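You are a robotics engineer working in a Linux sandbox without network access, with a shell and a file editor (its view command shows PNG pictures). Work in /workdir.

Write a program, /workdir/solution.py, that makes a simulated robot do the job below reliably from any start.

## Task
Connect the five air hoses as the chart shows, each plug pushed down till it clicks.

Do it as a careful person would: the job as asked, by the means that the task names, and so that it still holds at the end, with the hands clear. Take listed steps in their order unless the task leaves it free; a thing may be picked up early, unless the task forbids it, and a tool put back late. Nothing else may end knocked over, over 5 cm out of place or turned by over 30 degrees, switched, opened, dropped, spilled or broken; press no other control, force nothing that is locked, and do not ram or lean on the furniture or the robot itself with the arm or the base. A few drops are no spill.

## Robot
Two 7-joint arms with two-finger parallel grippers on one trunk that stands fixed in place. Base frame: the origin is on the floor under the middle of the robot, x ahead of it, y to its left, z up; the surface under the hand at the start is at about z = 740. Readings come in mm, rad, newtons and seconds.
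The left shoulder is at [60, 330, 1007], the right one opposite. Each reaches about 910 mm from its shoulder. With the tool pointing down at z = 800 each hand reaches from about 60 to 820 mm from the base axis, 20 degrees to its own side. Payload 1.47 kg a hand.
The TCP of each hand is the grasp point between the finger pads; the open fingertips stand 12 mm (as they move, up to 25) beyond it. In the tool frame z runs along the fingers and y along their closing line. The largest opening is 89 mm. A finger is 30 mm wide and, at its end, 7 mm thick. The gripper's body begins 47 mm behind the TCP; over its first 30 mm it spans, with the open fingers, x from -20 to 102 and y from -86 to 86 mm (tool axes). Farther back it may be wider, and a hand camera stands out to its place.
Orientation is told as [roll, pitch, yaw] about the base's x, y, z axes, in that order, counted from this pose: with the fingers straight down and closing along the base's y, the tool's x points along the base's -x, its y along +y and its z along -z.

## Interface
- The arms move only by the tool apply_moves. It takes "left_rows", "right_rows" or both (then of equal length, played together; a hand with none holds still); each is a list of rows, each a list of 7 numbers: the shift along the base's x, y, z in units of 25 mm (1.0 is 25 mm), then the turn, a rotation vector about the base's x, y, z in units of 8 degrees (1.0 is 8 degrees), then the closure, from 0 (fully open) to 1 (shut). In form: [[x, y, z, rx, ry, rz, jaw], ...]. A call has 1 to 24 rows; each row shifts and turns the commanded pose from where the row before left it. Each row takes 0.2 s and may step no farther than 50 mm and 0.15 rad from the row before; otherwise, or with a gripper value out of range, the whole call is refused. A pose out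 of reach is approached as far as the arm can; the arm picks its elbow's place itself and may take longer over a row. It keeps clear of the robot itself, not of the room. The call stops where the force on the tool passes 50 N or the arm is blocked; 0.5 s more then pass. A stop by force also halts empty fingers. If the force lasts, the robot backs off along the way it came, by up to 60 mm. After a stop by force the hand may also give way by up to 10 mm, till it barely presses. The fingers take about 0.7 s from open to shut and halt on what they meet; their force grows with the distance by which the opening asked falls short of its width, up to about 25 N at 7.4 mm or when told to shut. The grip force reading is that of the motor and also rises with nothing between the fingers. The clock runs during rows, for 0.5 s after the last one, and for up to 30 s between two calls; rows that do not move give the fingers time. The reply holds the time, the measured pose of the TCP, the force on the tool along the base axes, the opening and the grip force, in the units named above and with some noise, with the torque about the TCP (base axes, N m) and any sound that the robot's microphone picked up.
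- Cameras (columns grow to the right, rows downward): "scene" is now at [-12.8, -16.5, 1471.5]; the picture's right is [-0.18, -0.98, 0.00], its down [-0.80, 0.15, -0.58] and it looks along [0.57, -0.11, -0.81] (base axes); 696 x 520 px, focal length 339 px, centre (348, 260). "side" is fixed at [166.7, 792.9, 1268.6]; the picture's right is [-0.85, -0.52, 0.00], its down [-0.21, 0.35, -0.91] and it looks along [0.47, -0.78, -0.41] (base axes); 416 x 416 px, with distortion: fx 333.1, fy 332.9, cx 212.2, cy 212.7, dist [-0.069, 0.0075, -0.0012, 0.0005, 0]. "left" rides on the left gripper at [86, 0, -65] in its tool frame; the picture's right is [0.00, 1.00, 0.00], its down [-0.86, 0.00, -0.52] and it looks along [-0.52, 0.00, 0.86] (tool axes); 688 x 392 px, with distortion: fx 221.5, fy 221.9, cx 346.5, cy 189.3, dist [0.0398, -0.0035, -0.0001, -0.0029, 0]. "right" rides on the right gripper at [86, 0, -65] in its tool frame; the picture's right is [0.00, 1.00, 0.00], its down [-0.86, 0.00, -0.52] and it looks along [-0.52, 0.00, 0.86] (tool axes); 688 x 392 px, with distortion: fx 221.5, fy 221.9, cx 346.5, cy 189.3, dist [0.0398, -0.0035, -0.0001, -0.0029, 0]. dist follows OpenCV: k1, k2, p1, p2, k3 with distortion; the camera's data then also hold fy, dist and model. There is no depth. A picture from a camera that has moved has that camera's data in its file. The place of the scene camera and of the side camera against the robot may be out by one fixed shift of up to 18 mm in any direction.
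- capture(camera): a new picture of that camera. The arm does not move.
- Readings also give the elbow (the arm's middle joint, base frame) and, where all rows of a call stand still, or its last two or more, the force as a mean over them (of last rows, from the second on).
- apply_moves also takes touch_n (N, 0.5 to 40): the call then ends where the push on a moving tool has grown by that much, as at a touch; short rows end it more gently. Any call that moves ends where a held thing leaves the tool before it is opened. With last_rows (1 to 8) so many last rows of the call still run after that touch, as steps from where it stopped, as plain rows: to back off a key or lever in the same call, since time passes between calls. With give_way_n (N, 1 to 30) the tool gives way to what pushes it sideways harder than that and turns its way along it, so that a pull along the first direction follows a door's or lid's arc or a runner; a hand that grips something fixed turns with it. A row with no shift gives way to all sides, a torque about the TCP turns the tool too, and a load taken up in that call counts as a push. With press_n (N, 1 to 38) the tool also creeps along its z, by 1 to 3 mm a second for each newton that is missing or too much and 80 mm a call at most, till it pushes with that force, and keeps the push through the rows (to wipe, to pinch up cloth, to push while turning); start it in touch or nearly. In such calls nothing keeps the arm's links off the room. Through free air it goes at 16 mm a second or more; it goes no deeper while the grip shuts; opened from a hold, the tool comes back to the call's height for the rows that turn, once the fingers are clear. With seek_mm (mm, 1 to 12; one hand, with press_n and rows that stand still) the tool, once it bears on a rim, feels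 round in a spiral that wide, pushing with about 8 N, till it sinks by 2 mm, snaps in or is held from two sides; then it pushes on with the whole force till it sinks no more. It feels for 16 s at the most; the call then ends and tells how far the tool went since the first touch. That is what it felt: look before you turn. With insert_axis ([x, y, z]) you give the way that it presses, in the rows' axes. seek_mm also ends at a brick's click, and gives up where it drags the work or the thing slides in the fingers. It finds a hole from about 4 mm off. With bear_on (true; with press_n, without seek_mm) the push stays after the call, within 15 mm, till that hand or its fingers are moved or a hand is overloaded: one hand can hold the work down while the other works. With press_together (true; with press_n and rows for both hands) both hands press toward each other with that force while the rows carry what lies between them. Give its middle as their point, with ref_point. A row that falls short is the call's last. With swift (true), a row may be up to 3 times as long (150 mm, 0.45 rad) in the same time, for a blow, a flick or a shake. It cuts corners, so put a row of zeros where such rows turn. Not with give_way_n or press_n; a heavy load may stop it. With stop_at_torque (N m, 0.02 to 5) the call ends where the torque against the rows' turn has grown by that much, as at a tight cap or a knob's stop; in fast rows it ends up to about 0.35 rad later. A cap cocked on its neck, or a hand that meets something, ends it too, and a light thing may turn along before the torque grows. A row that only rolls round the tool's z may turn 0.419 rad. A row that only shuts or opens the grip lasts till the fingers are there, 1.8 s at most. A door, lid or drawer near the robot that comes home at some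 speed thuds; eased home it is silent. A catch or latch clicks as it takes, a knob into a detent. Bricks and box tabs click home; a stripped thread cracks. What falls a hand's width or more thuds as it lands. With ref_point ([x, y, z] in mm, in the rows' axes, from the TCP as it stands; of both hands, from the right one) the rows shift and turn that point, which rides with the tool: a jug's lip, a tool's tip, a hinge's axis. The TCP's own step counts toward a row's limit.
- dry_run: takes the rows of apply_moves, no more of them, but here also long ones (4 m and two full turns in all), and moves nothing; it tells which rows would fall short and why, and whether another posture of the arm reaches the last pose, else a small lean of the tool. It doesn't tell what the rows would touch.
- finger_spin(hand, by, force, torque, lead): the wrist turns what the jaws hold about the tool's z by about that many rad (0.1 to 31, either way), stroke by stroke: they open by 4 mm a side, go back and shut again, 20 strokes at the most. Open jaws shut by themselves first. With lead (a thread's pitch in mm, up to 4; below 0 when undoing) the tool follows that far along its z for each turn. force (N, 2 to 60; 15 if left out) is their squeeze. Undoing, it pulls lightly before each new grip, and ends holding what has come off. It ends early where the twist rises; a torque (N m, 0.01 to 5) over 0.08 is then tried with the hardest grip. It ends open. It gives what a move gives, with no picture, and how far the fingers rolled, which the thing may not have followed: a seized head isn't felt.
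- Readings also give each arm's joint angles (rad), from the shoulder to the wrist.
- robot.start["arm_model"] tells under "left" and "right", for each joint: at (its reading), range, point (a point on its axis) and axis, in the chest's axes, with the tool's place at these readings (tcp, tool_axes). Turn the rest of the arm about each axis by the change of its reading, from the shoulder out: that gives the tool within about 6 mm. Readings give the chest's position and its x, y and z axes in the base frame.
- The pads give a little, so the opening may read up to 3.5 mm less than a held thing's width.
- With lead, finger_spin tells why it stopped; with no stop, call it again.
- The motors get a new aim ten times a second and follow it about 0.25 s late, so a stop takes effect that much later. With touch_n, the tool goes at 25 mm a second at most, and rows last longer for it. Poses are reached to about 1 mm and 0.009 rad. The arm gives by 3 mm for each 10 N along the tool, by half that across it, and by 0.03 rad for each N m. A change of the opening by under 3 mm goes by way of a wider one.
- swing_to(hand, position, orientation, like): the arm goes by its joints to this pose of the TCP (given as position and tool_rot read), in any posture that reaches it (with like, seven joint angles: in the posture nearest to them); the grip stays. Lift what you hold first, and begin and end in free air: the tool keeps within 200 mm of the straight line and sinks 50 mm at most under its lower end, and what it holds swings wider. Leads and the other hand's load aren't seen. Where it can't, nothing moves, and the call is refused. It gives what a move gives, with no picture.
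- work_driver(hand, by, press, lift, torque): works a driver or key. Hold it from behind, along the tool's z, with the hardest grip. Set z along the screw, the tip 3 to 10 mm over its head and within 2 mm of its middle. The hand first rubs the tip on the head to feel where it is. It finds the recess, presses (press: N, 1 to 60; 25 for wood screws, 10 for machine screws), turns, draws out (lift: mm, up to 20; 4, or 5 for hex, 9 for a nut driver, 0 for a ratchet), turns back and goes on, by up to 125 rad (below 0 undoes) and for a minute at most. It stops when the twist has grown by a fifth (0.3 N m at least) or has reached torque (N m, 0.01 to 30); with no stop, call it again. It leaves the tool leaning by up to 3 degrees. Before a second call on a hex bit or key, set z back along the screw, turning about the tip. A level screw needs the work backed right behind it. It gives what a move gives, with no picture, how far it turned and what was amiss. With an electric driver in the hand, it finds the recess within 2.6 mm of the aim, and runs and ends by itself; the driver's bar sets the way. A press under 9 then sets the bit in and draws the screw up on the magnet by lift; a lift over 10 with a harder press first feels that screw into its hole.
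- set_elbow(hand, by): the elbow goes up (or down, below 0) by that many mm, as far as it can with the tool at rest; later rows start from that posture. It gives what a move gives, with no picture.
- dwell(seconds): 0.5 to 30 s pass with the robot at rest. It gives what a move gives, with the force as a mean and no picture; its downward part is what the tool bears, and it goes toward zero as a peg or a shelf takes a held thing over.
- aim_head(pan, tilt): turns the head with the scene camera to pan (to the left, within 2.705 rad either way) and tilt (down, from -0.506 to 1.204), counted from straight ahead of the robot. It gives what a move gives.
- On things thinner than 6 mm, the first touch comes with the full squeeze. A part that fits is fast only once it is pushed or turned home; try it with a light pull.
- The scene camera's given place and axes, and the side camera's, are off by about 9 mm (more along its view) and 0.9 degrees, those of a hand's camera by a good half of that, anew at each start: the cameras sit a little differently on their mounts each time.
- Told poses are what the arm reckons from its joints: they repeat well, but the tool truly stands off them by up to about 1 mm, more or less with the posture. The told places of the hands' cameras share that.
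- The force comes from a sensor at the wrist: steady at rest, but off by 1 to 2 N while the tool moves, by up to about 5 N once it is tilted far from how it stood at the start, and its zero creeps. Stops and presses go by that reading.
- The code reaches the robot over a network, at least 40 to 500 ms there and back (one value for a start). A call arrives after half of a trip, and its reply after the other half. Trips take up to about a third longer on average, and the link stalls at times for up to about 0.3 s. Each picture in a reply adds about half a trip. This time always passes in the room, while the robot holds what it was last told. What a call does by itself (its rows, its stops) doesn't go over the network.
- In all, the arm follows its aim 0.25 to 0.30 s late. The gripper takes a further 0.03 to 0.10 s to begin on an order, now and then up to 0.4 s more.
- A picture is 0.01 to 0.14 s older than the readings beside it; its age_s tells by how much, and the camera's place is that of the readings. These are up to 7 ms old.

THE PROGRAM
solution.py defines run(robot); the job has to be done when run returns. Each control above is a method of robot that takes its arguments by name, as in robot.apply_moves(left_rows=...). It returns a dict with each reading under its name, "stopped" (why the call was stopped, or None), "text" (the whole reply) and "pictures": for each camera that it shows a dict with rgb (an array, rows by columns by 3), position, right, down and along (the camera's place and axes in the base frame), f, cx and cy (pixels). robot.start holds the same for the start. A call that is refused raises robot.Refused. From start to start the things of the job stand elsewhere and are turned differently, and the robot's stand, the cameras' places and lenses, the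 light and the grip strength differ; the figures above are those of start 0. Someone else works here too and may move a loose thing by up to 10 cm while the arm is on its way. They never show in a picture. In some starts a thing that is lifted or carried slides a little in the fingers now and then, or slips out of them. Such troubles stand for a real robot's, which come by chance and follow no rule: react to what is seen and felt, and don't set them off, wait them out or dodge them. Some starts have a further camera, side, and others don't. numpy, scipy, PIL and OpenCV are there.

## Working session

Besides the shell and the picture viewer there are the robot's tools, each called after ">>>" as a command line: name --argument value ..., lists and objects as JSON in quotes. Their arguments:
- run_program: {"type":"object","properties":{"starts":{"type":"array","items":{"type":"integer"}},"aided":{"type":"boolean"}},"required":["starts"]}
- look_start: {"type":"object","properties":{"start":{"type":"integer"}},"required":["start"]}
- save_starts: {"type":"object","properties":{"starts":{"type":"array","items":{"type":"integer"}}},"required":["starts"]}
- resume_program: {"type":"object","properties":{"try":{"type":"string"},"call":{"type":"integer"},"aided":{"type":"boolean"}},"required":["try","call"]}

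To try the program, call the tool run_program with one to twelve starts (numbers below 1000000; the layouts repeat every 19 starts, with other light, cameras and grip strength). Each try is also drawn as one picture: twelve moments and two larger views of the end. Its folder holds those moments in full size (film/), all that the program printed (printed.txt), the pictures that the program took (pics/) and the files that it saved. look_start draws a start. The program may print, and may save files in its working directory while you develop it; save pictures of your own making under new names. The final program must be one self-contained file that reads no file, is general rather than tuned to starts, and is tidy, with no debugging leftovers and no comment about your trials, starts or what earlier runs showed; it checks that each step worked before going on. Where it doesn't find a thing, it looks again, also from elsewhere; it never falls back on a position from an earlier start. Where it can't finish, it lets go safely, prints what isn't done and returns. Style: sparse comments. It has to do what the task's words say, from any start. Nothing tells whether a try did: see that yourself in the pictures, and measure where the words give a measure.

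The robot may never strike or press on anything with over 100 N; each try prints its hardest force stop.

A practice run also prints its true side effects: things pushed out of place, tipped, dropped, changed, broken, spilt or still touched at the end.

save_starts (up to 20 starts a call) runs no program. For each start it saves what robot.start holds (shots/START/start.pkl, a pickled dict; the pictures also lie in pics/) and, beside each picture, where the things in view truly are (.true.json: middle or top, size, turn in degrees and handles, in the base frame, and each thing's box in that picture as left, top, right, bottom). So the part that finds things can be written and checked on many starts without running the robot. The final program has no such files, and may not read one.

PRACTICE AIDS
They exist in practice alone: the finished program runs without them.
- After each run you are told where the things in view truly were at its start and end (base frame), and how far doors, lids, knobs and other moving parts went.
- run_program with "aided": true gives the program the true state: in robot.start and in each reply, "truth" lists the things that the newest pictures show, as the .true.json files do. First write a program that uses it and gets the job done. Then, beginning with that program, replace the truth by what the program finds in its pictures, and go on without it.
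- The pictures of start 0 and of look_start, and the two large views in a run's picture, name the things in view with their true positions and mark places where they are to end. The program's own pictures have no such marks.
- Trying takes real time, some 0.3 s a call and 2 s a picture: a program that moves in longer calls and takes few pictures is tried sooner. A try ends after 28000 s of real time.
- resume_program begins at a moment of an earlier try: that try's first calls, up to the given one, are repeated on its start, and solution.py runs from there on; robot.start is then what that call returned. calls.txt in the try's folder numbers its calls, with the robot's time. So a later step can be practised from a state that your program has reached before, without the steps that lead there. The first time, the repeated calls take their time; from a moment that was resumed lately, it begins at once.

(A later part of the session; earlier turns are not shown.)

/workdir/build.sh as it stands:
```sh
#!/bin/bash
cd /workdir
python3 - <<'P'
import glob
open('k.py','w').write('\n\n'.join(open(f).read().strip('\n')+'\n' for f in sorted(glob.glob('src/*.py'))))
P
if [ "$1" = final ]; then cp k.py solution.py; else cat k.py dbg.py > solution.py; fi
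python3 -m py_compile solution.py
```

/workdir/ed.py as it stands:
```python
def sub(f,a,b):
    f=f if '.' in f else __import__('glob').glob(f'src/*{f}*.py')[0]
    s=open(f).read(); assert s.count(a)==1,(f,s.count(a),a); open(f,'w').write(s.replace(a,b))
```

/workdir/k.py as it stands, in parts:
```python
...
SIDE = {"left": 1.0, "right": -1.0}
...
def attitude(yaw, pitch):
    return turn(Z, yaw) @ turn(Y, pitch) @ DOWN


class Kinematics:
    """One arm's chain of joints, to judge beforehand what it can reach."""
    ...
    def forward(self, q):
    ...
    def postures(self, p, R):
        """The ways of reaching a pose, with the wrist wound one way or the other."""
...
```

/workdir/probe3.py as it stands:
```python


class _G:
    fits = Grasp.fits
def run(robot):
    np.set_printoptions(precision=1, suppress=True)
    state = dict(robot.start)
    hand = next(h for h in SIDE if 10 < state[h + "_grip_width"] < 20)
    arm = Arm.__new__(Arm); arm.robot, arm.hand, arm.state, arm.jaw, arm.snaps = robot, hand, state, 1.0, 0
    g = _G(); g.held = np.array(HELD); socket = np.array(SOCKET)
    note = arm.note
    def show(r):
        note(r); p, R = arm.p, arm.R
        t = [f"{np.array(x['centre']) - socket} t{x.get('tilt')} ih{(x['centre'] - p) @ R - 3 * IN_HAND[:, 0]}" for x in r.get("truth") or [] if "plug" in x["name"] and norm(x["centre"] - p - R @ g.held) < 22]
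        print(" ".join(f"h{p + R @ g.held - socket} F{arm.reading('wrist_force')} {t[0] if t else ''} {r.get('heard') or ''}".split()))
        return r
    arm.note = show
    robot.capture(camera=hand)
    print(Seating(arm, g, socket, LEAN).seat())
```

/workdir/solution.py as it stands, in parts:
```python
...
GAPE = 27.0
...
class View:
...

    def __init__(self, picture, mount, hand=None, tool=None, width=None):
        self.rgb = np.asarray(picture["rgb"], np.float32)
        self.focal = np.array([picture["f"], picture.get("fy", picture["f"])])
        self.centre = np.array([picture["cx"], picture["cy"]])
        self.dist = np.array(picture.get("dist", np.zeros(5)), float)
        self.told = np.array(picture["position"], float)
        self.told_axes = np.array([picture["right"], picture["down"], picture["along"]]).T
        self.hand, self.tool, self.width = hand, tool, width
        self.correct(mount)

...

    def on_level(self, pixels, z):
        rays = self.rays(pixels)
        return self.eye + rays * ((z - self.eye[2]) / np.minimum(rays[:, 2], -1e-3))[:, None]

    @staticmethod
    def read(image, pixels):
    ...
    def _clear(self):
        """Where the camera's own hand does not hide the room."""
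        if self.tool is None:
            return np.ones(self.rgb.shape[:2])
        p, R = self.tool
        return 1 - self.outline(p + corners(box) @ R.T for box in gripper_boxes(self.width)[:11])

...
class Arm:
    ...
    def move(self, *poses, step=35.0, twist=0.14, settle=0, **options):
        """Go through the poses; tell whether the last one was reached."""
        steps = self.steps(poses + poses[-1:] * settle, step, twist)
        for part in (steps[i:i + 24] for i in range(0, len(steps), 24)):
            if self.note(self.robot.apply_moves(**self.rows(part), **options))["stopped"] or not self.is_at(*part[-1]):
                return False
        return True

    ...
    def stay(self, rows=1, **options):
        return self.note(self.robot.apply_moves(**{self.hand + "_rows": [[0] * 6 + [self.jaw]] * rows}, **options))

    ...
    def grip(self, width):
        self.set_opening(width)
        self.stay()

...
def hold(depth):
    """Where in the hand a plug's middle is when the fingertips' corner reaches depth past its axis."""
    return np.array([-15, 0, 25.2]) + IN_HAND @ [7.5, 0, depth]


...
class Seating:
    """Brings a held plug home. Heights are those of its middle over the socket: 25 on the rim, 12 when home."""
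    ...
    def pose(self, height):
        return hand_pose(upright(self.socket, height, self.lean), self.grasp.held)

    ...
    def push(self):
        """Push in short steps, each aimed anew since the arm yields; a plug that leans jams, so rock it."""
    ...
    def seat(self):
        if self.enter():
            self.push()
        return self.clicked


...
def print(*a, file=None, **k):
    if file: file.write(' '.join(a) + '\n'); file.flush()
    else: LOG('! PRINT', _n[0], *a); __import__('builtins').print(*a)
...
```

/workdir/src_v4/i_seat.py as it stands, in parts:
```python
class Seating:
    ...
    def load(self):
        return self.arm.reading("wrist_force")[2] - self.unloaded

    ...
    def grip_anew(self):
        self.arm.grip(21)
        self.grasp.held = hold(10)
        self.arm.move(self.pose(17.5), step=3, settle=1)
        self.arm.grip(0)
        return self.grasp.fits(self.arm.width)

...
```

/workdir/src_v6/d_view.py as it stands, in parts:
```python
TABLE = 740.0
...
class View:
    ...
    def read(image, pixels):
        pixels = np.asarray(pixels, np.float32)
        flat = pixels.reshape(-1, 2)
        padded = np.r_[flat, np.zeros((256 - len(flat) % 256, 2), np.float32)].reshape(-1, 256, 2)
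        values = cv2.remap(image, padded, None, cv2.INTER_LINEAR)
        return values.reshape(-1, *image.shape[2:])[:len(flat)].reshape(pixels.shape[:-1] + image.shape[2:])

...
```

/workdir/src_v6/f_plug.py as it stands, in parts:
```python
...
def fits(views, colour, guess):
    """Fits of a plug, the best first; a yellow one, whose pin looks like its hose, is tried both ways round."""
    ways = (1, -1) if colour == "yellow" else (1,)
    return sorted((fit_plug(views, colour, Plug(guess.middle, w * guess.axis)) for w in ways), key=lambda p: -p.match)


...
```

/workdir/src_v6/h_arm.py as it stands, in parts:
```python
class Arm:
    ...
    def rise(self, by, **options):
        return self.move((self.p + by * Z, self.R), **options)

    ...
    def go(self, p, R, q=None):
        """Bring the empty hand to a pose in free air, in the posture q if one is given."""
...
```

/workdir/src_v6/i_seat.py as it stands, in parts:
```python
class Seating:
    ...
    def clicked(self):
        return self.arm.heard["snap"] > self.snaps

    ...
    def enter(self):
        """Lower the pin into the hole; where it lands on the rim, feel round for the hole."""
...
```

```bash
cd /workdir && sed -i "s/held=E(next(l for l in L\[i::-1\] if l.startswith('< take')).split('held ')\[1\])/m=L[i-1]; held=None/" P && python3 - <<'E'
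from ed import sub
sub('./P',"print(f'\\nHELD","v=[np.array(E(x)) for x in re.findall(r'\\[[-0-9.,]+\\]',m)]; held=((v[4]+so-v[0])@(k.Rotation.from_euler('xyz',v[1]).as_matrix()@k.DOWN)).round(2).tolist()\nprint(f'\\nHELD")
sub('probe3.py','arm.jaw, arm.snaps = robot, hand, state, 1.0, 0','arm.jaw, arm.heard = robot, hand, state, 1.0, {"snap": 0, "pop": 0}')
sub('probe3.py','''    print(Seating(arm, g, socket, LEAN).seat())''','''    s = Seating.__new__(Seating); s.arm, s.grasp, s.socket, s.lean, s.unloaded, s.snaps, s.aim = arm, g, socket, LEAN, np.zeros(3), 0, arm.p
    arm.stay(2)
    arm.grip(GAPE); g.held = hold(10); arm.move(s.pose(17), step=3, settle=1); arm.grip(0); print(arm.width)
    s.aim = arm.p; s.push(); print(s.clicked)''')
E
./P 22 952 175; tail -22 solution.py | head -3
```

```text
class _G:
```

>>> resume_program --try "022_start952" --call 198 --aided true

```text
start 952: the program ran to its end; ended at 430 s after 10 calls; force stops 0; side effects: ah blue hose b is still touched; ah blue hose is still touched; picture: runs/023_start952/film.png
truly, at the start (base frame, mm): white air hose middle [618.0, 236.0, 744.0]; white hose plug middle [616.0, 392.0, 748.0], turned -180.0 degrees; white hose plug middle [618.0, 81.0, 748.0], turned -179.0 degrees; green air hose middle [628.0, -172.0, 744.0]; green hose plug middle [622.0, -17.0, 748.0], turned 178.0 degrees; green hose plug middle [637.0, -328.0, 748.0], turned 6.0 degrees; red air hose middle [454.0, -124.0, 744.0]; red hose plug middle [412.0, 26.0, 748.0], turned -164.0 degrees; red hose plug middle [495.0, -274.0, 748.0], turned -164.0 degrees; blue air hose middle [555.0, 208.0, 744.0]; blue hose plug middle [530.0, 362.0, 748.0], turned -171.0 degrees; blue hose plug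 middle [581.0, 55.0, 748.0], turned -171.0 degrees; yellow air hose middle [584.0, -11.0, 747.0]; yellow hose plug middle [505.0, 123.0, 748.0], turned 27.0 degrees; yellow hose plug middle [660.0, -146.0, 748.0], turned -135.0 degrees
truly, at the end (base frame, mm): white air hose middle [618.0, 236.0, 744.0]; white hose plug middle [616.0, 392.0, 748.0], turned 180.0 degrees; white hose plug middle [618.0, 81.0, 748.0], turned 0.0 degrees; green air hose middle [701.0, 15.0, 853.0]; green hose plug middle [678.0, 96.0, 782.0], turned 145.0 degrees; green hose plug middle [745.0, -50.0, 776.0], turned -120.0 degrees; red air hose middle [454.0, -124.0, 744.0]; red hose plug middle [412.0, 26.0, 748.0], turned -164.0 degrees; red hose plug middle [495.0, -274.0, 748.0], turned -164.0 degrees; blue air hose middle [692.0, -66.0, 819.0]; blue hose plug middle [606.0, 33.0, 754.0], turned 63.0 degrees; blue hose plug middle [746.0, -146.0, 777.0], turned 159.0 degrees; yellow air hose middle [716.0, 18.0, 857.0]; yellow hose plug middle [745.0, 45.0, 776.0], turned -19.0 degrees; yellow hose plug middle [678.0, -42.0, 782.0], turned 147.0 degrees
h[-1.8 2.4 9.5] F[1.5 1.7 4.7] [-2.3 -0.5 11.4] t5 ih[-8.2 -2.8 23.6]
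h[-1.8 2.4 9.1] F[ 0.5 -1. -0.1] [-1.3 -0.5 11.4] t2 ih[-9.2 -2.7 23.8]
h[-2.1 -0.4 12.3] F[ 0.2 -0.5 0. ] [-1.3 -0.5 11.4] t2 ih[-4.4 0. 24.7]
h[-1. 1.4 12.6] F[0.6 2.1 0.8] [-0.3 -1.5 11.4] t3 ih[-4.5 -2.8 25.1]
16.0
h[ 0.1 1.2 12.4] F[-3.4 7. 4.7] [-0.3 -1.5 11.4] t3 ih[-3.7 -2.8 24.3]
h[ 0. 1.6 12.3] F[-2.3 6.2 6.7] [-0.3 -1.5 11.4] t2 ih[-3.8 -3.2 24.4]
h[ 0.7 1.4 12.2] F[-3.1 7.8 9.2] [ 0.7 -1.5 11.4] t3 ih[-4.2 -2.9 24.5]
h[ 0.6 1.4 12. ] F[-2.6 8.3 10.3] [ 0.7 -1.5 11.4] t3 ih[-4.3 -2.9 24.3] snap
h[ 0.8 1.5 11.7] F[0.8 2.7 1.9] [ 0.7 -1.5 11.4] t4 ih[-4.4 -3. 24. ]
True
```

```bash
cd /workdir && ./L 022 952 182 198 f | grep ' ap ' | awk '{print $1,$5,$6,$7,$8,$12}' | cut -c1-150; cat runs/023_start952/calls.txt | tail -11 | cut -c1-200; cat > st2.py <<'E'
import re,sys,glob,numpy as np
from ast import literal_eval as E
R=[]
for d in [d for r in sys.argv[1:] for d in sorted(glob.glob(f'runs/{int(r):03d}_*'))]:
    L=open(d+'/log.txt').read().split('\n')
    for i,l in enumerate(L):
        if l.startswith('> seat'):
            q=E(re.findall(r'\[[-0-9.,]+\]',L[i-1])[2]); j=next(j for j in range(i,len(L)) if L[j].startswith('< seat'))
            R.append((q[3],j-i-2,L[j][7],d[-3:]))
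R.sort(); print(len(R),R[:14]); print([r for r in R if r[1]>9])
E
python3 st2.py 20 21 22
```

```text
182 [725.8,-139.7,802.2] [-0.0,-0.58,-0.17] [0.69,1.17,-0.07,0.9,-0.37,0.58,-2.38] [3.6,7.0,10.4] [0.1,1.2,16.5]
183 [726.0,-139.9,801.5] [-0.0,-0.58,-0.17] [0.69,1.18,-0.07,0.88,-0.36,0.6,-2.38] [2.5,6.7,12.6] [0.1,1.1,15.6]
184 [723.7,-139.7,800.5] [0.0,-0.58,-0.17] [0.7,1.17,-0.08,0.91,-0.37,0.58,-2.37] [8.0,4.8,13.1] [-2.1,1.3,14.7]
185 [723.5,-139.7,800.4] [0.0,-0.58,-0.17] [0.7,1.17,-0.08,0.91,-0.38,0.58,-2.36] [6.6,5.9,15.9] [-2.2,1.4,14.7]
186 [723.5,-139.8,800.3] [0.0,-0.58,-0.17] [0.7,1.17,-0.07,0.9,-0.37,0.59,-2.37] [6.3,6.9,18.3] [-2.3,1.3,14.4]
187 [722.5,-139.3,798.2] [0.0,-0.58,-0.17] [0.7,1.17,-0.08,0.91,-0.38,0.58,-2.37] [6.7,6.4,18.9] [-3.3,1.7,12.4]
188 [725.0,-139.7,795.8] [0.0,-0.56,-0.17] [0.68,1.2,-0.06,0.85,-0.36,0.62,-2.4] [-0.1,9.4,19.9] [-1.2,1.5,9.6]
189 [725.0,-139.6,795.7] [-0.0,-0.56,-0.17] [0.68,1.2,-0.05,0.85,-0.36,0.62,-2.4] [-7.1,10.0,23.2] [-1.2,1.4,9.5]
190 [725.0,-139.6,795.6] [0.0,-0.56,-0.17] [0.69,1.2,-0.06,0.85,-0.37,0.62,-2.39] [-10.0,9.9,22.1] [-1.1,1.6,9.5]
191 [724.9,-139.6,795.6] [0.0,-0.57,-0.18] [0.68,1.2,-0.06,0.86,-0.37,0.61,-2.39] [-10.6,8.0,21.3] [-1.2,1.4,9.5]
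192 [724.7,-139.6,795.6] [0.0,-0.58,-0.18] [0.69,1.19,-0.07,0.87,-0.37,0.6,-2.38] [-13.4,9.9,22.5] [-1.2,1.5,9.7]
193 [724.1,-139.0,795.5] [-0.01,-0.59,-0.17] [0.69,1.17,-0.08,0.93,-0.39,0.55,-2.35] [2.3,0.3,15.6] [-1.5,1.8,9.9]
194 [724.1,-139.2,795.5] [-0.0,-0.59,-0.17] [0.7,1.17,-0.08,0.92,-0.39,0.56,-2.35] [4.7,1.8,17.0] [-1.5,1.7,9.9]
195 [724.1,-139.1,795.5] [-0.0,-0.59,-0.17] [0.7,1.17,-0.08,0.92,-0.39,0.56,-2.35] [15.3,-1.1,17.8] [-1.5,1.8,9.9]
196 [724.3,-139.3,795.5] [0.0,-0.58,-0.18] [0.69,1.18,-0.07,0.89,-0.38,0.59,-2.37] [8.2,4.5,22.2] [-1.5,1.8,9.6]
197 [724.3,-139.2,795.5] [0.0,-0.58,-0.18] [0.69,1.18,-0.07,0.89,-0.38,0.59,-2.37] [18.8,0.3,18.6] [-1.5,1.9,9.6]
198 [724.8,-138.8,796.1] [-0.0,-0.53,-0.17] [0.67,1.22,-0.03,0.81,-0.35,0.67,-2.42] [1.5,1.8,4.7] [-2.0,2.4,9.3]
198 415.3 s apply_moves
199 415.6 s capture
200 417.0 s apply_moves
201 418.7 s apply_moves
202 420.4 s apply_moves
203 421.9 s apply_moves
204 423.3 s apply_moves
205 424.8 s apply_moves
206 426.3 s apply_moves
207 427.7 s apply_moves
208 429.8 s apply_moves
217 [(0.65, 6, 'T', '778'), (0.73, 8, 'T', '952'), (0.87, 23, 'F', '952'), (1.02, 4, 'T', '761'), (1.04, 3, 'T', '764'), (1.04, 8, 'T', '957'), (1.05, 8, 'T', '965'), (1.06, 3, 'T', '770'), (1.07, 8, 'T', '761'), (1.1, 7, 'T', '966'), (1.14, 7, 'T', '766'), (1.18, 9, 'T', '769'), (1.27, 8, 'T', '778'), (1.28, 8, 'T', '769')]
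[(0.87, 23, 'F', '952'), (1.75, 23, 'F', '952'), (1.77, 11, 'T', '769'), (1.85, 22, 'F', '769'), (1.96, 10, 'T', '952'), (1.97, 10, 'T', '950'), (2.05, 10, 'T', '950')]
```

```bash
cd /workdir && grep -h -E ' (ap|sw) [lr] [0-9.]+ \[3(79|80|81)\.[0-9],-?4(69|70)' runs/022_*/log.txt | awk '{print $3,$7}' | sort | awk '{split($2,a,","); k=$1 sprintf(" q3=%.0f q7=%.0f",a[3],a[7]); n[k]++} END{for(k in n) print k,n[k]}' | sort; grep -E ' (ap|sw) l [0-9.]+ \[3(79|80|81)\.[0-9],-?4(69|70)' runs/022_start963/log.txt | cut -c1-110; python3 - <<'E'
import k,pickle,numpy as np
st=pickle.load(open('shots/0/start.pkl','rb'))
for h,s in k.SIDE.items():
    m=k.Kinematics(st,h)
    for yaw in (0,45,90,-45,-90): print(h,yaw,[(q.round(2).tolist(),m.forward(q)[2][3].round().tolist()) for q in m.postures(np.array([380,470*s,1040.]),k.attitude(yaw*s,0))])
E
```

```text
l q3=-0 q7=-2 21
l q3=-1 q7=-2 3
l q3=-3 q7=3 2
l q3=0 q7=-2 7
l q3=1 q7=-2 1
r q3=-0 q7=-2 13
r q3=-1 q7=-2 4
r q3=0 q7=-2 2
r q3=1 q7=-2 1
r q3=2 q7=-1 4
  79 ap l 122.00 [379.9,469.9,1040.8] [-0.0,0.0,1.57] [0.53,1.75,-2.54,2.08,1.17,2.5,3.06] [-0.4,0.0,-0.1] w 2
  167 ap l 294.60 [380.8,470.4,1040.6] [0.0,-0.0,1.57] [0.53,1.75,-2.54,2.08,1.17,2.49,3.06] [-0.8,-0.3,0.1] w
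  514 ap l 719.40 [379.0,470.2,1039.9] [0.0,0.0,1.57] [0.04,-0.48,-0.37,2.25,-0.17,1.35,-1.82] [-0.8,-0.7,-0.3
left 0 [([0.79, -0.8, -0.85, 2.22, -0.57, 1.53, -2.99], [-43.0, 490.0, 1236.0]), ([-0.41, -0.44, -0.0, 2.26, -0.0, 1.33, 2.73], [-11.0, 299.0, 1295.0])]
left 45 [([-0.42, -0.44, 0.0, 2.26, 0.0, 1.33, -2.77], [-11.0, 299.0, 1295.0]), ([-1.56, -0.76, 0.83, 2.22, 0.53, 1.5, 2.99], [97.0, 154.0, 1245.0])]
left 90 [([-0.41, -0.44, 0.0, 2.26, -0.0, 1.33, -1.98], [-11.0, 299.0, 1295.0])]
left -45 [([1.98, -1.86, -0.45, 2.06, -1.23, 2.68, -2.99], [199.0, 590.0, 968.0]), ([-0.41, -0.44, 0.0, 2.26, -0.0, 1.33, 1.94], [-11.0, 299.0, 1295.0])]
left -90 [([-0.41, -0.44, -0.0, 2.26, -0.0, 1.33, 1.16], [-11.0, 299.0, 1295.0])]
right 0 [([0.79, -0.8, -0.85, 2.22, -0.57, 1.53, -2.99], [-42.0, -490.0, 1236.0]), ([-0.41, -0.44, -0.0, 2.26, -0.0, 1.33, 2.73], [-11.0, -299.0, 1295.0])]
right 45 [([-0.42, -0.44, 0.0, 2.26, 0.0, 1.33, -2.77], [-11.0, -298.0, 1295.0]), ([-1.56, -0.76, 0.83, 2.22, 0.53, 1.5, 2.99], [97.0, -154.0, 1245.0])]
right 90 [([-0.41, -0.44, 0.0, 2.26, -0.0, 1.33, -1.98], [-11.0, -299.0, 1295.0])]
right -45 [([1.99, -1.87, -0.44, 2.06, -1.23, 2.69, -2.99], [201.0, -589.0, 967.0]), ([-0.41, -0.44, 0.0, 2.26, -0.0, 1.33, 1.94], [-11.0, -299.0, 1295.0])]
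right -90 [([-0.41, -0.44, -0.0, 2.26, -0.0, 1.33, 1.16], [-11.0, -299.0, 1295.0])]
```

```bash
cd /workdir && cat > e5.py <<'E'
from ed import sub
sub('j_job','''        if not arm.go(np.array([380, 470 * arm.side, TABLE + 300]), attitude(90 * arm.side, 0)):
''','''        p, R = np.array([380, 470 * arm.side, TABLE + 300]), attitude(90 * arm.side, 0)
        if not any(arm.go(p, R, q) for q in [*arm.model.postures(p, R), None]):
''')
sub('j_job','''        arm.rise(20, step=5, touch_n=11)
''','')
sub('i_seat','''    def seat(self):
        if self.enter():
            self.push()
        return self.clicked
''','''    def grip_anew(self):
        self.arm.grip(GAPE)
        self.grasp.held = hold(10)
        for _ in range(2):
            self.arm.move(self.pose(16), step=4, touch_n=8)
        self.arm.grip(0)
        return self.grasp.fits(self.arm.width)

    def draw_out(self, pull):
        self.arm.move(self.pose(45), step=5, touch_n=pull)
        return self.height > 30 and self.grasp.fits(self.arm.width)

    def seat(self):
        """Tell whether the plug clicked. If not, it is drawn out again; one that sticks gets a new grip."""
        if self.enter():
            self.push()
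        for pull in (11, 11, 30):
            if self.clicked or self.draw_out(pull) or not self.grip_anew():
                break
            self.push()
        return self.clicked
''')
sub('i_seat','''        self.aim = self.arm.p
        return self.height < 23''','''        return self.height < 23''')
sub('i_seat','''so rock it."""
''','''so rock it."""
        self.aim = self.arm.p
''')
E
python3 e5.py && ./build.sh && cat inject.py && cat src/e_sock.py src/f_pzchart.py
```

```text
# ---- fault injection (debug only) ----
_rng = [None]; _mode = [None]; _count = [0]
_pi = Job.plug_in
def _plug_in(self, hose, *a):
    if _rng[0] is None: _rng[0] = np.random.default_rng(int(self.robot.start['pictures']['scene']['rgb'].sum()))
    x = _rng[0].random(); _mode[0] = None
    if _count[0] < 5: _mode[0] = 'drop' if x < 0.27 else 'miss' if x < 0.42 else None
    if _mode[0]: _count[0] += 1; LOG('! PRINT', _n[0], 'INJECT', _mode[0], hose)
    return _pi(self, hose, *a)
Job.plug_in = _plug_in
_mv = Arm.move
def _move(self, *poses, **k):
    if _mode[0] == 'drop' and k.get('step') == 28:
        _mode[0] = None; i = int(_rng[0].integers(1, len(poses) + 1))
        _mv(self, *poses[:i], **k); self.grip(30); self.grip(0); poses = poses[i - 1:]
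    return _mv(self, *poses, **k)
Arm.move = _move
_si2 = Seating.__init__
def _init2(self, arm, grasp, socket, lean):
    if _mode[0] == 'miss': grasp.held = grasp.held + 9 * turn(Y, _rng[0].uniform(0, 360)) @ X
    _si2(self, arm, grasp, socket, lean)
Seating.__init__ = _init2
OUTLETS = ["IN", "1", "2", "3", "4"]
HEADS = ["red", "yellow", "green", "blue"]
OUTLET_PITCH = 46.0
MANIFOLD_TOP, HEAD_TOP, BLOWER_TOP = TABLE + 33, TABLE + 27, TABLE + 61


def level_grid(middle, half_x, half_y, z, step):
    x, y = np.meshgrid(np.arange(-half_x, half_x + step / 2, step),
                       np.arange(-half_y, half_y + step / 2, step), indexing="ij")
    return np.stack([x + middle[0], y + middle[1], np.full(x.shape, z)], -1)


def merged(views, name, grid):
    seen = sum(v.at("clear", grid) for v in views)
    return sum(v.at(name, grid) * v.at("clear", grid) for v in views) / np.maximum(seen, 0.5)


def ring_mean(image, inner, outer, step):
    r = norm(level_grid((0, 0), 18, 18, 0, step))
    kernel = ((r >= inner) & (r <= outer)).astype(np.float32)
    return cv2.filter2D(image, -1, kernel / kernel.sum(), borderType=cv2.BORDER_CONSTANT)


def find_manifold(views):
    """The row of five brass rings on a dark bar, from left to right, or None."""
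    step = 3.0
    grid = level_grid((620, 0), 300, 600, MANIFOLD_TOP, step)
    rings = 0
    for v in views:
        clear = v.at("clear", grid)
        brass = v.at("yellow", grid) * clear
        spot = ring_mean(brass, 0, 11, step) - 2 * ring_mean(brass, 16, 19, step)
        rings = rings + np.clip(spot, 0, 0.3) * ring_mean(v.at("dark", grid) * clear, 13, 19, step)
    rings = np.sqrt(np.maximum(cv2.GaussianBlur(rings, (0, 0), 1.5), 0))
    best, row = 0.12, None
    for yaw in range(-40, 41, 2):
        offsets = np.outer([2, 1, 0, -1, -2], bearing(90 + yaw) * OUTLET_PITCH)
        score = np.mean([ndimage.shift(rings, -o[:2] / step, order=1) for o in offsets], 0)
        if score.max() > best:
            best, row = score.max(), grid.reshape(-1, 3)[score.argmax()] + offsets
    return row


def find_socket(view, colour, middle, z):
    """The dark hole amid a top face of that colour, or None."""
    step = 1.5
    grid = level_grid(middle, 150, 360, z, step)
    value = view.at("hsv", grid)[..., 2]
    face = ring_mean(value, 12, 16, step)
    uneven = np.sqrt(np.maximum(ring_mean(value ** 2, 12, 16, step) - face ** 2, 0))
    score = (face - ring_mean(value, 0, 4, step) - 1.5 * uneven) / np.maximum(face, 0.2)
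    score *= ramp(ring_mean(view.at(colour, grid) * view.at("clear", grid), 12, 16, step), 0.6, 0.85)
    return grid.reshape(-1, 3)[score.argmax()] if score.max() > 0.2 else None


def centre_ring(view, guess, search):
    """The point near guess about which the picture is symmetric like a socket, or None."""
    patch = level_grid((0, 0), 12, 12, 0, 1.0).reshape(-1, 3)
    patch = patch[norm(patch) <= 12.5]
    radius = norm(patch)

    def lopsided(places):
        seen = view.at("balanced", places[:, None] + patch)
        seen = seen - seen.mean(1, keepdims=True)
        score = ((seen - seen[:, ::-1]) ** 2).sum((1, 2)) / (2 * (seen ** 2).sum((1, 2)) + 1e-6)
        brass = seen[:, (radius > 7) & (radius < 10), 0].mean(1) - seen[:, radius < 3, 0].mean(1)
        return score + (brass < 0.1)

    place = np.asarray(guess, float)
    for half, step in ((search, 1.0), (0.9, 0.3), (0.2, 0.1)):
        places = level_grid(place, half, half, place[2], step).reshape(-1, 3)
        score = lopsided(places)
        place = places[score.argmin()]
    return place if score.min() < 0.2 and view.at("clear", place + patch).min() > 0.9 else None


def looks_empty(view, socket):
    hole, ring = (view.at("hsv", socket + radius * CIRCLE @ [X, Y])[:, 2].mean() for radius in (1.5, 8))
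    return hole < 0.75 * ring and centre_ring(view, socket, 2) is not None


def adjust(sockets, sightings):
    """The sockets' places and both hand cameras' mounts that best explain the sightings."""
    names = list(sockets)
    views = {v for _, v, _ in sightings}
    spread = np.tile([6, 6, 10, 0.01, 0.01, 0.01], 2)
    first = np.ravel([sockets[n] for n in names])

    def unpack(x):
        return dict(zip(SIDE, (x[:12] * spread).reshape(2, 6))), dict(zip(names, (first + x[12:]).reshape(-1, 3)))

    def misses(x):
        mounts, places = unpack(x)
        for view in views:
            view.correct(mounts[view.hand])
        return np.array([(v.project(places[n]) - px) * ((places[n] - v.eye) @ v.axes[:, 2]) / v.focal
                         for n, v, px in sightings])

    fit = optimize.least_squares(lambda x: np.r_[misses(x).ravel(), 0.5 * x[:12], 0.02 * x[12:]],
                                 np.zeros(12 + len(first)), loss="cauchy")
    return (*unpack(fit.x), norm(misses(fit.x)))


def calibrate(views, middle):
    """Mounts and sockets: first by the sockets that a colour tells apart, then by all ten."""
    found = {}
    for name, colour, z in [(c, c, HEAD_TOP) for c in HEADS] + [("blower", "orange", BLOWER_TOP)]:
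        for view in views:
            guess = find_socket(view, colour, middle, z)
            place = None if guess is None else centre_ring(view, guess, 3)
            if place is not None:
                found.setdefault(name, []).append((view, place))
    sockets = {n: np.median([p for _, p in seen], 0) for n, seen in found.items() if len(seen) >= 3}
    if len(sockets) < 5:
        raise Trouble("the sockets of the heads and the blower were not all found")
    _, sockets, _ = adjust(sockets, [(n, v, v.project(p)) for n in sockets for v, p in found[n]
                                     if norm(p - sockets[n]) < 45])
    row = find_manifold(views)
    if row is None:
        raise Trouble("the manifold was not found")
    sockets.update(zip(OUTLETS, row))
    for search in (8, 2):
        places = [(n, v, centre_ring(v, sockets[n], search)) for n in sockets for v in views]
        sightings = [(n, v, v.project(p)) for n, v, p in places if p is not None]
        mounts, sockets, misses = adjust(sockets, sightings)
    good = [key for (n, v, _), miss in zip(sightings, misses) if miss < 1.5 for key in (n, v.hand)]
    if min(map(good.count, sockets)) < 3 or min(map(good.count, SIDE)) < 15:
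        raise Trouble("the sockets were not seen well enough")
    return mounts, sockets
def labels(view, colour):
    """Middle and length, in pixels, of the long solid patches of one colour."""
    for level in (0.05, 0.25, 0.6):
        mask = cv2.morphologyEx(np.uint8(view[colour] * view["clear"] > level), cv2.MORPH_CLOSE, np.ones((5, 5)))
        for contour in cv2.findContours(mask, cv2.RETR_EXTERNAL, cv2.CHAIN_APPROX_SIMPLE)[0]:
            middle, size, _ = cv2.minAreaRect(contour)
            short, long = sorted(size)
            if long > 25 and 2.5 * short < long < 14 * short and cv2.contourArea(contour) > 0.6 * long * short:
                yield (*middle, long)


def read_chart(view):
    """The colours on the chart's lines for outlets 1 to 4: four like labels, one under the other."""
    for four in itertools.product(*(labels(view, colour) for colour in HEADS)):
        four = np.array(four)
        order = np.argsort(-view.rays(four[:, :2])[:, 2])
        steps, length = np.diff(four[order, :2], axis=0), four[:, 2].mean()
        step = steps.mean(0)
        if norm(steps - step).max() < 0.3 * norm(step) < 0.15 * length and np.ptp(four[:, 2]) < 0.35 * length:
            return tuple(HEADS[i] for i in order)
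    return None
```

```bash
cd /workdir && cat k.py dbg.py inject.py > solution.py && python3 -m py_compile solution.py
```

```text
(no output)
```

>>> run_program --starts '[950,952,961,963,965,966]' --aided true

```text
start 950: the program ran to its end; ended at 1212 s after 489 calls; force stops 0; side effects: none; picture: runs/024_start950/film.png
truly, at the start (base frame, mm): white air hose middle [556.0, 119.0, 744.0]; white hose plug middle [561.0, 274.0, 748.0], turned 178.0 degrees; white hose plug middle [551.0, -37.0, 748.0], turned 178.0 degrees; green air hose middle [578.0, -290.0, 744.0]; green hose plug middle [566.0, -135.0, 748.0], turned -176.0 degrees; green hose plug middle [589.0, -445.0, 748.0], turned -176.0 degrees; red air hose middle [512.0, -330.0, 744.0]; red hose plug middle [513.0, -175.0, 748.0], turned 180.0 degrees; red hose plug middle [510.0, -486.0, 748.0], turned 180.0 degrees; blue air hose middle [426.0, 40.0, 744.0]; blue hose plug middle [477.0, 187.0, 748.0], turned 161.0 degrees; blue hose plug middle [375.0, -107.0, 748.0], turned 161.0 degrees; yellow air hose middle [463.0, -207.0, 744.0]; yellow hose plug middle [454.0, -52.0, 748.0], turned -176.0 degrees; yellow hose plug middle [472.0, -362.0, 748.0], turned -176.0 degrees
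truly, at the end (base frame, mm): white air hose middle [652.0, 42.0, 875.0]; white hose plug middle [665.0, 113.0, 810.0], turned -30.0 degrees; white hose plug middle [628.0, -9.0, 782.0], turned -161.0 degrees; green air hose middle [670.0, -122.0, 855.0]; green hose plug middle [628.0, -54.0, 783.0], turned 131.0 degrees; green hose plug middle [695.0, -200.0, 777.0], turned -114.0 degrees; red air hose middle [665.0, -59.0, 859.0]; red hose plug middle [695.0, -10.0, 776.0], turned -12.0 degrees; red hose plug middle [628.0, -100.0, 782.0], turned 37.0 degrees; blue air hose middle [658.0, -222.0, 855.0]; blue hose plug middle [628.0, -146.0, 783.0], turned 58.0 degrees; blue hose plug middle [695.0, -295.0, 776.0], turned -149.0 degrees; yellow air hose middle [658.0, -141.0, 860.0]; yellow hose plug middle [695.0, -105.0, 776.0], turned -163.0 degrees; yellow hose plug middle [628.0, -192.0, 783.0], turned -148.0 degrees
yellow hose: the plug slipped out of the fingers
yellow hose: the plug slipped out of the fingers
yellow hose: the plug did not click
yellow hose: the plug slipped out of the fingers
yellow hose: the plug does not lie as it was seen

start 952: the program ran to its end; ended at 1191 s after 541 calls; force stops 0; side effects: none; picture: runs/024_start952/film.png
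truly, at the start (base frame, mm): white air hose middle [618.0, 236.0, 744.0]; white hose plug middle [616.0, 392.0, 748.0], turned -180.0 degrees; white hose plug middle [618.0, 81.0, 748.0], turned -179.0 degrees; green air hose middle [628.0, -172.0, 744.0]; green hose plug middle [622.0, -17.0, 748.0], turned 178.0 degrees; green hose plug middle [637.0, -328.0, 748.0], turned 6.0 degrees; red air hose middle [454.0, -124.0, 744.0]; red hose plug middle [412.0, 26.0, 748.0], turned -164.0 degrees; red hose plug middle [495.0, -274.0, 748.0], turned -164.0 degrees; blue air hose middle [555.0, 208.0, 744.0]; blue hose plug middle [530.0, 362.0, 748.0], turned -171.0 degrees; blue hose plug middle [581.0, 55.0, 748.0], turned -171.0 degrees; yellow air hose middle [584.0, -11.0, 747.0]; yellow hose plug middle [505.0, 123.0, 748.0], turned 27.0 degrees; yellow hose plug middle [660.0, -146.0, 748.0], turned -135.0 degrees
truly, at the end (base frame, mm): white air hose middle [696.0, 190.0, 875.0]; white hose plug middle [715.0, 263.0, 810.0], turned -21.0 degrees; white hose plug middle [678.0, 141.0, 782.0], turned 80.0 degrees; green air hose middle [704.0, 13.0, 855.0]; green hose plug middle [678.0, 96.0, 783.0], turned 101.0 degrees; green hose plug middle [745.0, -50.0, 777.0], turned -117.0 degrees; red air hose middle [712.0, 89.0, 860.0]; red hose plug middle [745.0, 140.0, 776.0], turned -11.0 degrees; red hose plug middle [678.0, 50.0, 782.0], turned 71.0 degrees; blue air hose middle [709.0, -70.0, 854.0]; blue hose plug middle [678.0, 4.0, 782.0], turned 100.0 degrees; blue hose plug middle [745.0, -145.0, 776.0], turned 162.0 degrees; yellow air hose middle [722.0, 14.0, 858.0]; yellow hose plug middle [745.0, 45.0, 776.0], turned -19.0 degrees; yellow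 hose plug middle [678.0, -42.0, 782.0], turned 139.0 degrees
green hose: the plug did not click
red hose: the plug did not click
white hose: the plug slipped out of the fingers
white hose: the plug did not click
white hose: the plug slipped out of the fingers

start 961: the program ran to its end; ended at 963 s after 478 calls; force stops 0; side effects: none; picture: runs/024_start961/film.png
truly, at the start (base frame, mm): white air hose middle [519.0, 291.0, 744.0]; white hose plug middle [516.0, 446.0, 748.0], turned -179.0 degrees; white hose plug middle [520.0, 135.0, 748.0], turned -179.0 degrees; green air hose middle [513.0, -91.0, 744.0]; green hose plug middle [499.0, 64.0, 748.0], turned -175.0 degrees; green hose plug middle [527.0, -246.0, 748.0], turned -174.0 degrees; red air hose middle [354.0, -64.0, 744.0]; red hose plug middle [344.0, 91.0, 748.0], turned -176.0 degrees; red hose plug middle [364.0, -220.0, 748.0], turned -176.0 degrees; blue air hose middle [414.0, 268.0, 744.0]; blue hose plug middle [386.0, 421.0, 748.0], turned -168.0 degrees; blue hose plug middle [443.0, 116.0, 748.0], turned -169.0 degrees; yellow air hose middle [417.0, 189.0, 747.0]; yellow hose plug middle [416.0, 344.0, 748.0], turned -160.0 degrees; yellow hose plug middle [418.0, 33.0, 748.0], turned 1.0 degrees
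truly, at the end (base frame, mm): white air hose middle [599.0, 241.0, 875.0]; white hose plug middle [615.0, 313.0, 810.0], turned -23.0 degrees; white hose plug middle [578.0, 192.0, 782.0], turned 123.0 degrees; green air hose middle [616.0, 72.0, 856.0]; green hose plug middle [578.0, 146.0, 783.0], turned 48.0 degrees; green hose plug middle [645.0, 0.0, 776.0], turned -121.0 degrees; red air hose middle [614.0, 138.0, 860.0]; red hose plug middle [645.0, 190.0, 776.0], turned -36.0 degrees; red hose plug middle [578.0, 100.0, 782.0], turned 102.0 degrees; blue air hose middle [611.0, -22.0, 855.0]; blue hose plug middle [579.0, 54.0, 783.0], turned 104.0 degrees; blue hose plug middle [645.0, -95.0, 776.0], turned -162.0 degrees; yellow air hose middle [622.0, 67.0, 857.0]; yellow hose plug middle [578.0, 8.0, 782.0], turned 61.0 degrees; yellow hose plug middle [645.0, 95.0, 777.0], turned -120.0 degrees
blue hose: the plug slipped out of the fingers
red hose: the plug slipped out of the fingers
red hose: the plug slipped out of the fingers
red hose: the plug slipped out of the fingers

start 963: the program ran to its end; ended at 958 s after 477 calls; force stops 0; side effects: none; picture: runs/024_start963/film.png
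truly, at the start (base frame, mm): white air hose middle [572.0, 206.0, 744.0]; white hose plug middle [586.0, 361.0, 748.0], turned 175.0 degrees; white hose plug middle [557.0, 51.0, 748.0], turned 175.0 degrees; green air hose middle [563.0, -175.0, 744.0]; green hose plug middle [559.0, -19.0, 748.0], turned -178.0 degrees; green hose plug middle [567.0, -330.0, 748.0], turned -178.0 degrees; red air hose middle [500.0, -214.0, 744.0]; red hose plug middle [511.0, -59.0, 748.0], turned 176.0 degrees; red hose plug middle [488.0, -369.0, 748.0], turned 176.0 degrees; blue air hose middle [430.0, 178.0, 744.0]; blue hose plug middle [424.0, 333.0, 748.0], turned -178.0 degrees; blue hose plug middle [435.0, 22.0, 748.0], turned -178.0 degrees; yellow air hose middle [476.0, -24.0, 744.0]; yellow hose plug middle [477.0, 132.0, 748.0], turned -180.0 degrees; yellow hose plug middle [475.0, -180.0, 748.0], turned 180.0 degrees
truly, at the end (base frame, mm): white air hose middle [653.0, 142.0, 876.0]; white hose plug middle [665.0, 213.0, 810.0], turned -8.0 degrees; white hose plug middle [628.0, 92.0, 783.0], turned 165.0 degrees; green air hose middle [661.0, -29.0, 855.0]; green hose plug middle [628.0, 46.0, 782.0], turned 105.0 degrees; green hose plug middle [695.0, -100.0, 776.0], turned -127.0 degrees; red air hose middle [665.0, 41.0, 860.0]; red hose plug middle [695.0, 90.0, 776.0], turned -21.0 degrees; red hose plug middle [629.0, 0.0, 783.0], turned 58.0 degrees; blue air hose middle [657.0, -119.0, 854.0]; blue hose plug middle [628.0, -46.0, 782.0], turned 94.0 degrees; blue hose plug middle [695.0, -195.0, 776.0], turned -171.0 degrees; yellow air hose middle [668.0, -32.0, 856.0]; yellow hose plug middle [695.0, -5.0, 776.0], turned 12.0 degrees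; yellow hose plug middle [628.0, -92.0, 782.0], turned 29.0 degrees
yellow hose: the plug slipped out of the fingers
blue hose: the plug did not click
blue hose: the plug slipped out of the fingers

start 965: the program ran to its end; ended at 883 s after 453 calls; force stops 0; side effects: none; picture: runs/024_start965/film.png
truly, at the start (base frame, mm): white air hose middle [556.0, 278.0, 744.0]; white hose plug middle [549.0, 433.0, 748.0], turned -177.0 degrees; white hose plug middle [562.0, 122.0, 748.0], turned -177.0 degrees; green air hose middle [506.0, -98.0, 747.0]; green hose plug middle [441.0, 43.0, 748.0], turned 24.0 degrees; green hose plug middle [565.0, -242.0, 748.0], turned -160.0 degrees; red air hose middle [497.0, -107.0, 744.0]; red hose plug middle [512.0, 48.0, 748.0], turned -4.0 degrees; red hose plug middle [499.0, -262.0, 748.0], turned -171.0 degrees; blue air hose middle [488.0, 317.0, 744.0]; blue hose plug middle [482.0, 473.0, 748.0], turned -178.0 degrees; blue hose plug middle [495.0, 162.0, 748.0], turned -178.0 degrees; yellow air hose middle [459.0, 99.0, 751.0]; yellow hose plug middle [474.0, 251.0, 748.0], turned 1.0 degrees; yellow hose plug middle [394.0, -36.0, 749.0], turned 154.0 degrees
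truly, at the end (base frame, mm): white air hose middle [650.0, 244.0, 876.0]; white hose plug middle [665.0, 313.0, 810.0], turned -32.0 degrees; white hose plug middle [628.0, 192.0, 782.0], turned -171.0 degrees; green air hose middle [663.0, 74.0, 856.0]; green hose plug middle [628.0, 146.0, 782.0], turned 125.0 degrees; green hose plug middle [695.0, 0.0, 777.0], turned -129.0 degrees; red air hose middle [663.0, 141.0, 860.0]; red hose plug middle [695.0, 190.0, 776.0], turned -22.0 degrees; red hose plug middle [628.0, 100.0, 782.0], turned 50.0 degrees; blue air hose middle [657.0, -21.0, 854.0]; blue hose plug middle [628.0, 54.0, 782.0], turned 117.0 degrees; blue hose plug middle [695.0, -95.0, 776.0], turned 153.0 degrees; yellow air hose middle [669.0, 66.0, 856.0]; yellow hose plug middle [628.0, 8.0, 782.0], turned 170.0 degrees; yellow hose plug middle [695.0, 95.0, 776.0], turned -163.0 degrees
yellow hose: the plug slipped out of the fingers
yellow hose: the plug did not click
blue hose: the plug slipped out of the fingers
blue hose: the plug slipped out of the fingers

start 966: the program ran to its end; ended at 926 s after 454 calls; force stops 0; side effects: none; picture: runs/024_start966/film.png
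truly, at the start (base frame, mm): white air hose middle [549.0, 209.0, 744.0]; white hose plug middle [551.0, 364.0, 748.0], turned 179.0 degrees; white hose plug middle [546.0, 53.0, 748.0], turned 179.0 degrees; green air hose middle [587.0, -229.0, 744.0]; green hose plug middle [562.0, -76.0, 748.0], turned -171.0 degrees; green hose plug middle [612.0, -383.0, 748.0], turned -170.0 degrees; red air hose middle [517.0, -194.0, 744.0]; red hose plug middle [512.0, -39.0, 748.0], turned -178.0 degrees; red hose plug middle [521.0, -350.0, 748.0], turned -178.0 degrees; blue air hose middle [436.0, 144.0, 744.0]; blue hose plug middle [450.0, 299.0, 748.0], turned 175.0 degrees; blue hose plug middle [422.0, -11.0, 748.0], turned 175.0 degrees; yellow air hose middle [472.0, 49.0, 744.0]; yellow hose plug middle [467.0, 205.0, 748.0], turned -178.0 degrees; yellow hose plug middle [476.0, -106.0, 748.0], turned -178.0 degrees
truly, at the end (base frame, mm): white air hose middle [647.0, 143.0, 875.0]; white hose plug middle [665.0, 213.0, 810.0], turned -23.0 degrees; white hose plug middle [628.0, 92.0, 782.0], turned 101.0 degrees; green air hose middle [653.0, -33.0, 854.0]; green hose plug middle [628.0, 46.0, 782.0], turned 152.0 degrees; green hose plug middle [695.0, -100.0, 776.0], turned -118.0 degrees; red air hose middle [662.0, 42.0, 861.0]; red hose plug middle [695.0, 90.0, 776.0], turned -33.0 degrees; red hose plug middle [628.0, 0.0, 783.0], turned 60.0 degrees; blue air hose middle [653.0, -120.0, 855.0]; blue hose plug middle [628.0, -46.0, 783.0], turned 77.0 degrees; blue hose plug middle [694.0, -195.0, 777.0], turned -147.0 degrees; yellow air hose middle [667.0, -34.0, 857.0]; yellow hose plug middle [695.0, -5.0, 776.0], turned -28.0 degrees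; yellow hose plug middle [628.0, -92.0, 782.0], turned 78.0 degrees
yellow hose: the plug slipped out of the fingers
blue hose: the plug did not click
red hose: the plug did not click
white hose: the plug slipped out of the fingers
```

```bash
cd /workdir && cp -r src src_v7 && ./build.sh final && awk 'length>120{print FILENAME": "FNR": "length}' src/*.py; python3 - <<'E'
import ast,re,collections
s=open('solution.py').read(); t=ast.parse(s)
words=collections.Counter([n.id for n in ast.walk(t) if isinstance(n,ast.Name) and isinstance(n.ctx,ast.Load)]+[n.attr for n in ast.walk(t) if isinstance(n,ast.Attribute) and isinstance(n.ctx,ast.Load)])
defs={n.name for n in ast.walk(t) if isinstance(n,(ast.FunctionDef,ast.ClassDef))}|{n.id for n in ast.walk(t) if isinstance(n,ast.Name) and isinstance(n.ctx,ast.Store)}|{n.attr for n in ast.walk(t) if isinstance(n,ast.Attribute) and isinstance(n.ctx,ast.Store)}
print('unused',sorted(d for d in defs if not words[d]))
for f in ast.walk(t):
    if isinstance(f,ast.FunctionDef):
        used={n.id for n in ast.walk(f) if isinstance(n,ast.Name) and isinstance(n.ctx,ast.Load)}
        un=[a.arg for a in f.args.args if a.arg not in used and a.arg!='self']+[n.id for n in ast.walk(f) if isinstance(n,ast.Name) and isinstance(n.ctx,ast.Store) and n.id not in used and n.id!='_']
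        if un: print(f.name,un)
print(len(s.split('\n')),'lines'); print(re.findall(r'.*(?:open\(|pickle|#).*',s))
E
grep -c "grip_anew" runs/024*/log.txt | head -1; grep -h "REFUSED" runs/024*/log.txt | sort | uniq -c; grep -c ' dry ' runs/024*/log.txt; grep -h -c "HEARD.*\(pop\|thud\)" runs/024*/log.txt
```

```text
unused ['_', '__getitem__', '__init__', '_balanced', '_clear', '_dark', '_hsv', '_white', 'on_level']
1404 lines
["# Stretches along a plug's axis from the middle of its body, as (from, radius, to, radius)."]
runs/024_start950/log.txt:0
      1   REFUSED swing_to it found no way there; nothing moved
runs/024_start950/log.txt:2
runs/024_start952/log.txt:2
runs/024_start961/log.txt:2
runs/024_start963/log.txt:4
runs/024_start965/log.txt:2
runs/024_start966/log.txt:2
0
0
0
0
0
0
```

```bash
cd /workdir && cat > e6.py <<'E'
from ed import sub
sub('d_view','''    def on_level(self, pixels, z):
        rays = self.rays(pixels)
        return self.eye + rays * ((z - self.eye[2]) / np.minimum(rays[:, 2], -1e-3))[:, None]

''','')
sub('d_view','mount, hand=None, tool=None, width=None):','mount, hand, tool, width):')
sub('d_view','''        if self.tool is None:
            return np.ones(self.rgb.shape[:2])
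''','')
E
python3 e6.py && ./build.sh final && grep -n "View(" solution.py && python3 -c "import solution" && tail -32 solution.py && python3 -c "print([(s,s%19) for s in range(1900,1910)])"
```

```text
767:        return View(picture, self.mount, self.hand, (self.p, self.R), self.width)
        for _ in range(30):
            if self.came_loose or not any(hose.open for hose in self.hoses):
                self.inspect()
            waiting = [hose for hose in self.hoses if hose.open and setbacks[hose] < 3]
            if not waiting:
                break
            hose = min(waiting, key=setbacks.get)
            setbacks[hose] += not self.connect(hose)

    def attempt(self, step, *arguments):
        try:
            step(*arguments)
        except (Trouble, self.robot.Refused) as trouble:
            print(trouble)
            return False
        return True

    def run(self):
        if not any(self.attempt(self.survey, vary) for vary in (0, 30, -30)):
            print("Not done: no hose is connected")
            return
        self.attempt(self.connect_all)
        self.attempt(self.park, self.active)
        for hose in self.hoses:
            if hose.open:
                print(f"Not done: the {hose.colour} hose is not plugged into", " and ".join(hose.open))
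        if self.came_loose:
            print("Not sure: a plug was heard to come loose, but no socket looks empty")


def run(robot):
    Job(robot).run()
[(1900, 0), (1901, 1), (1902, 2), (1903, 3), (1904, 4), (1905, 5), (1906, 6), (1907, 7), (1908, 8), (1909, 9)]
```

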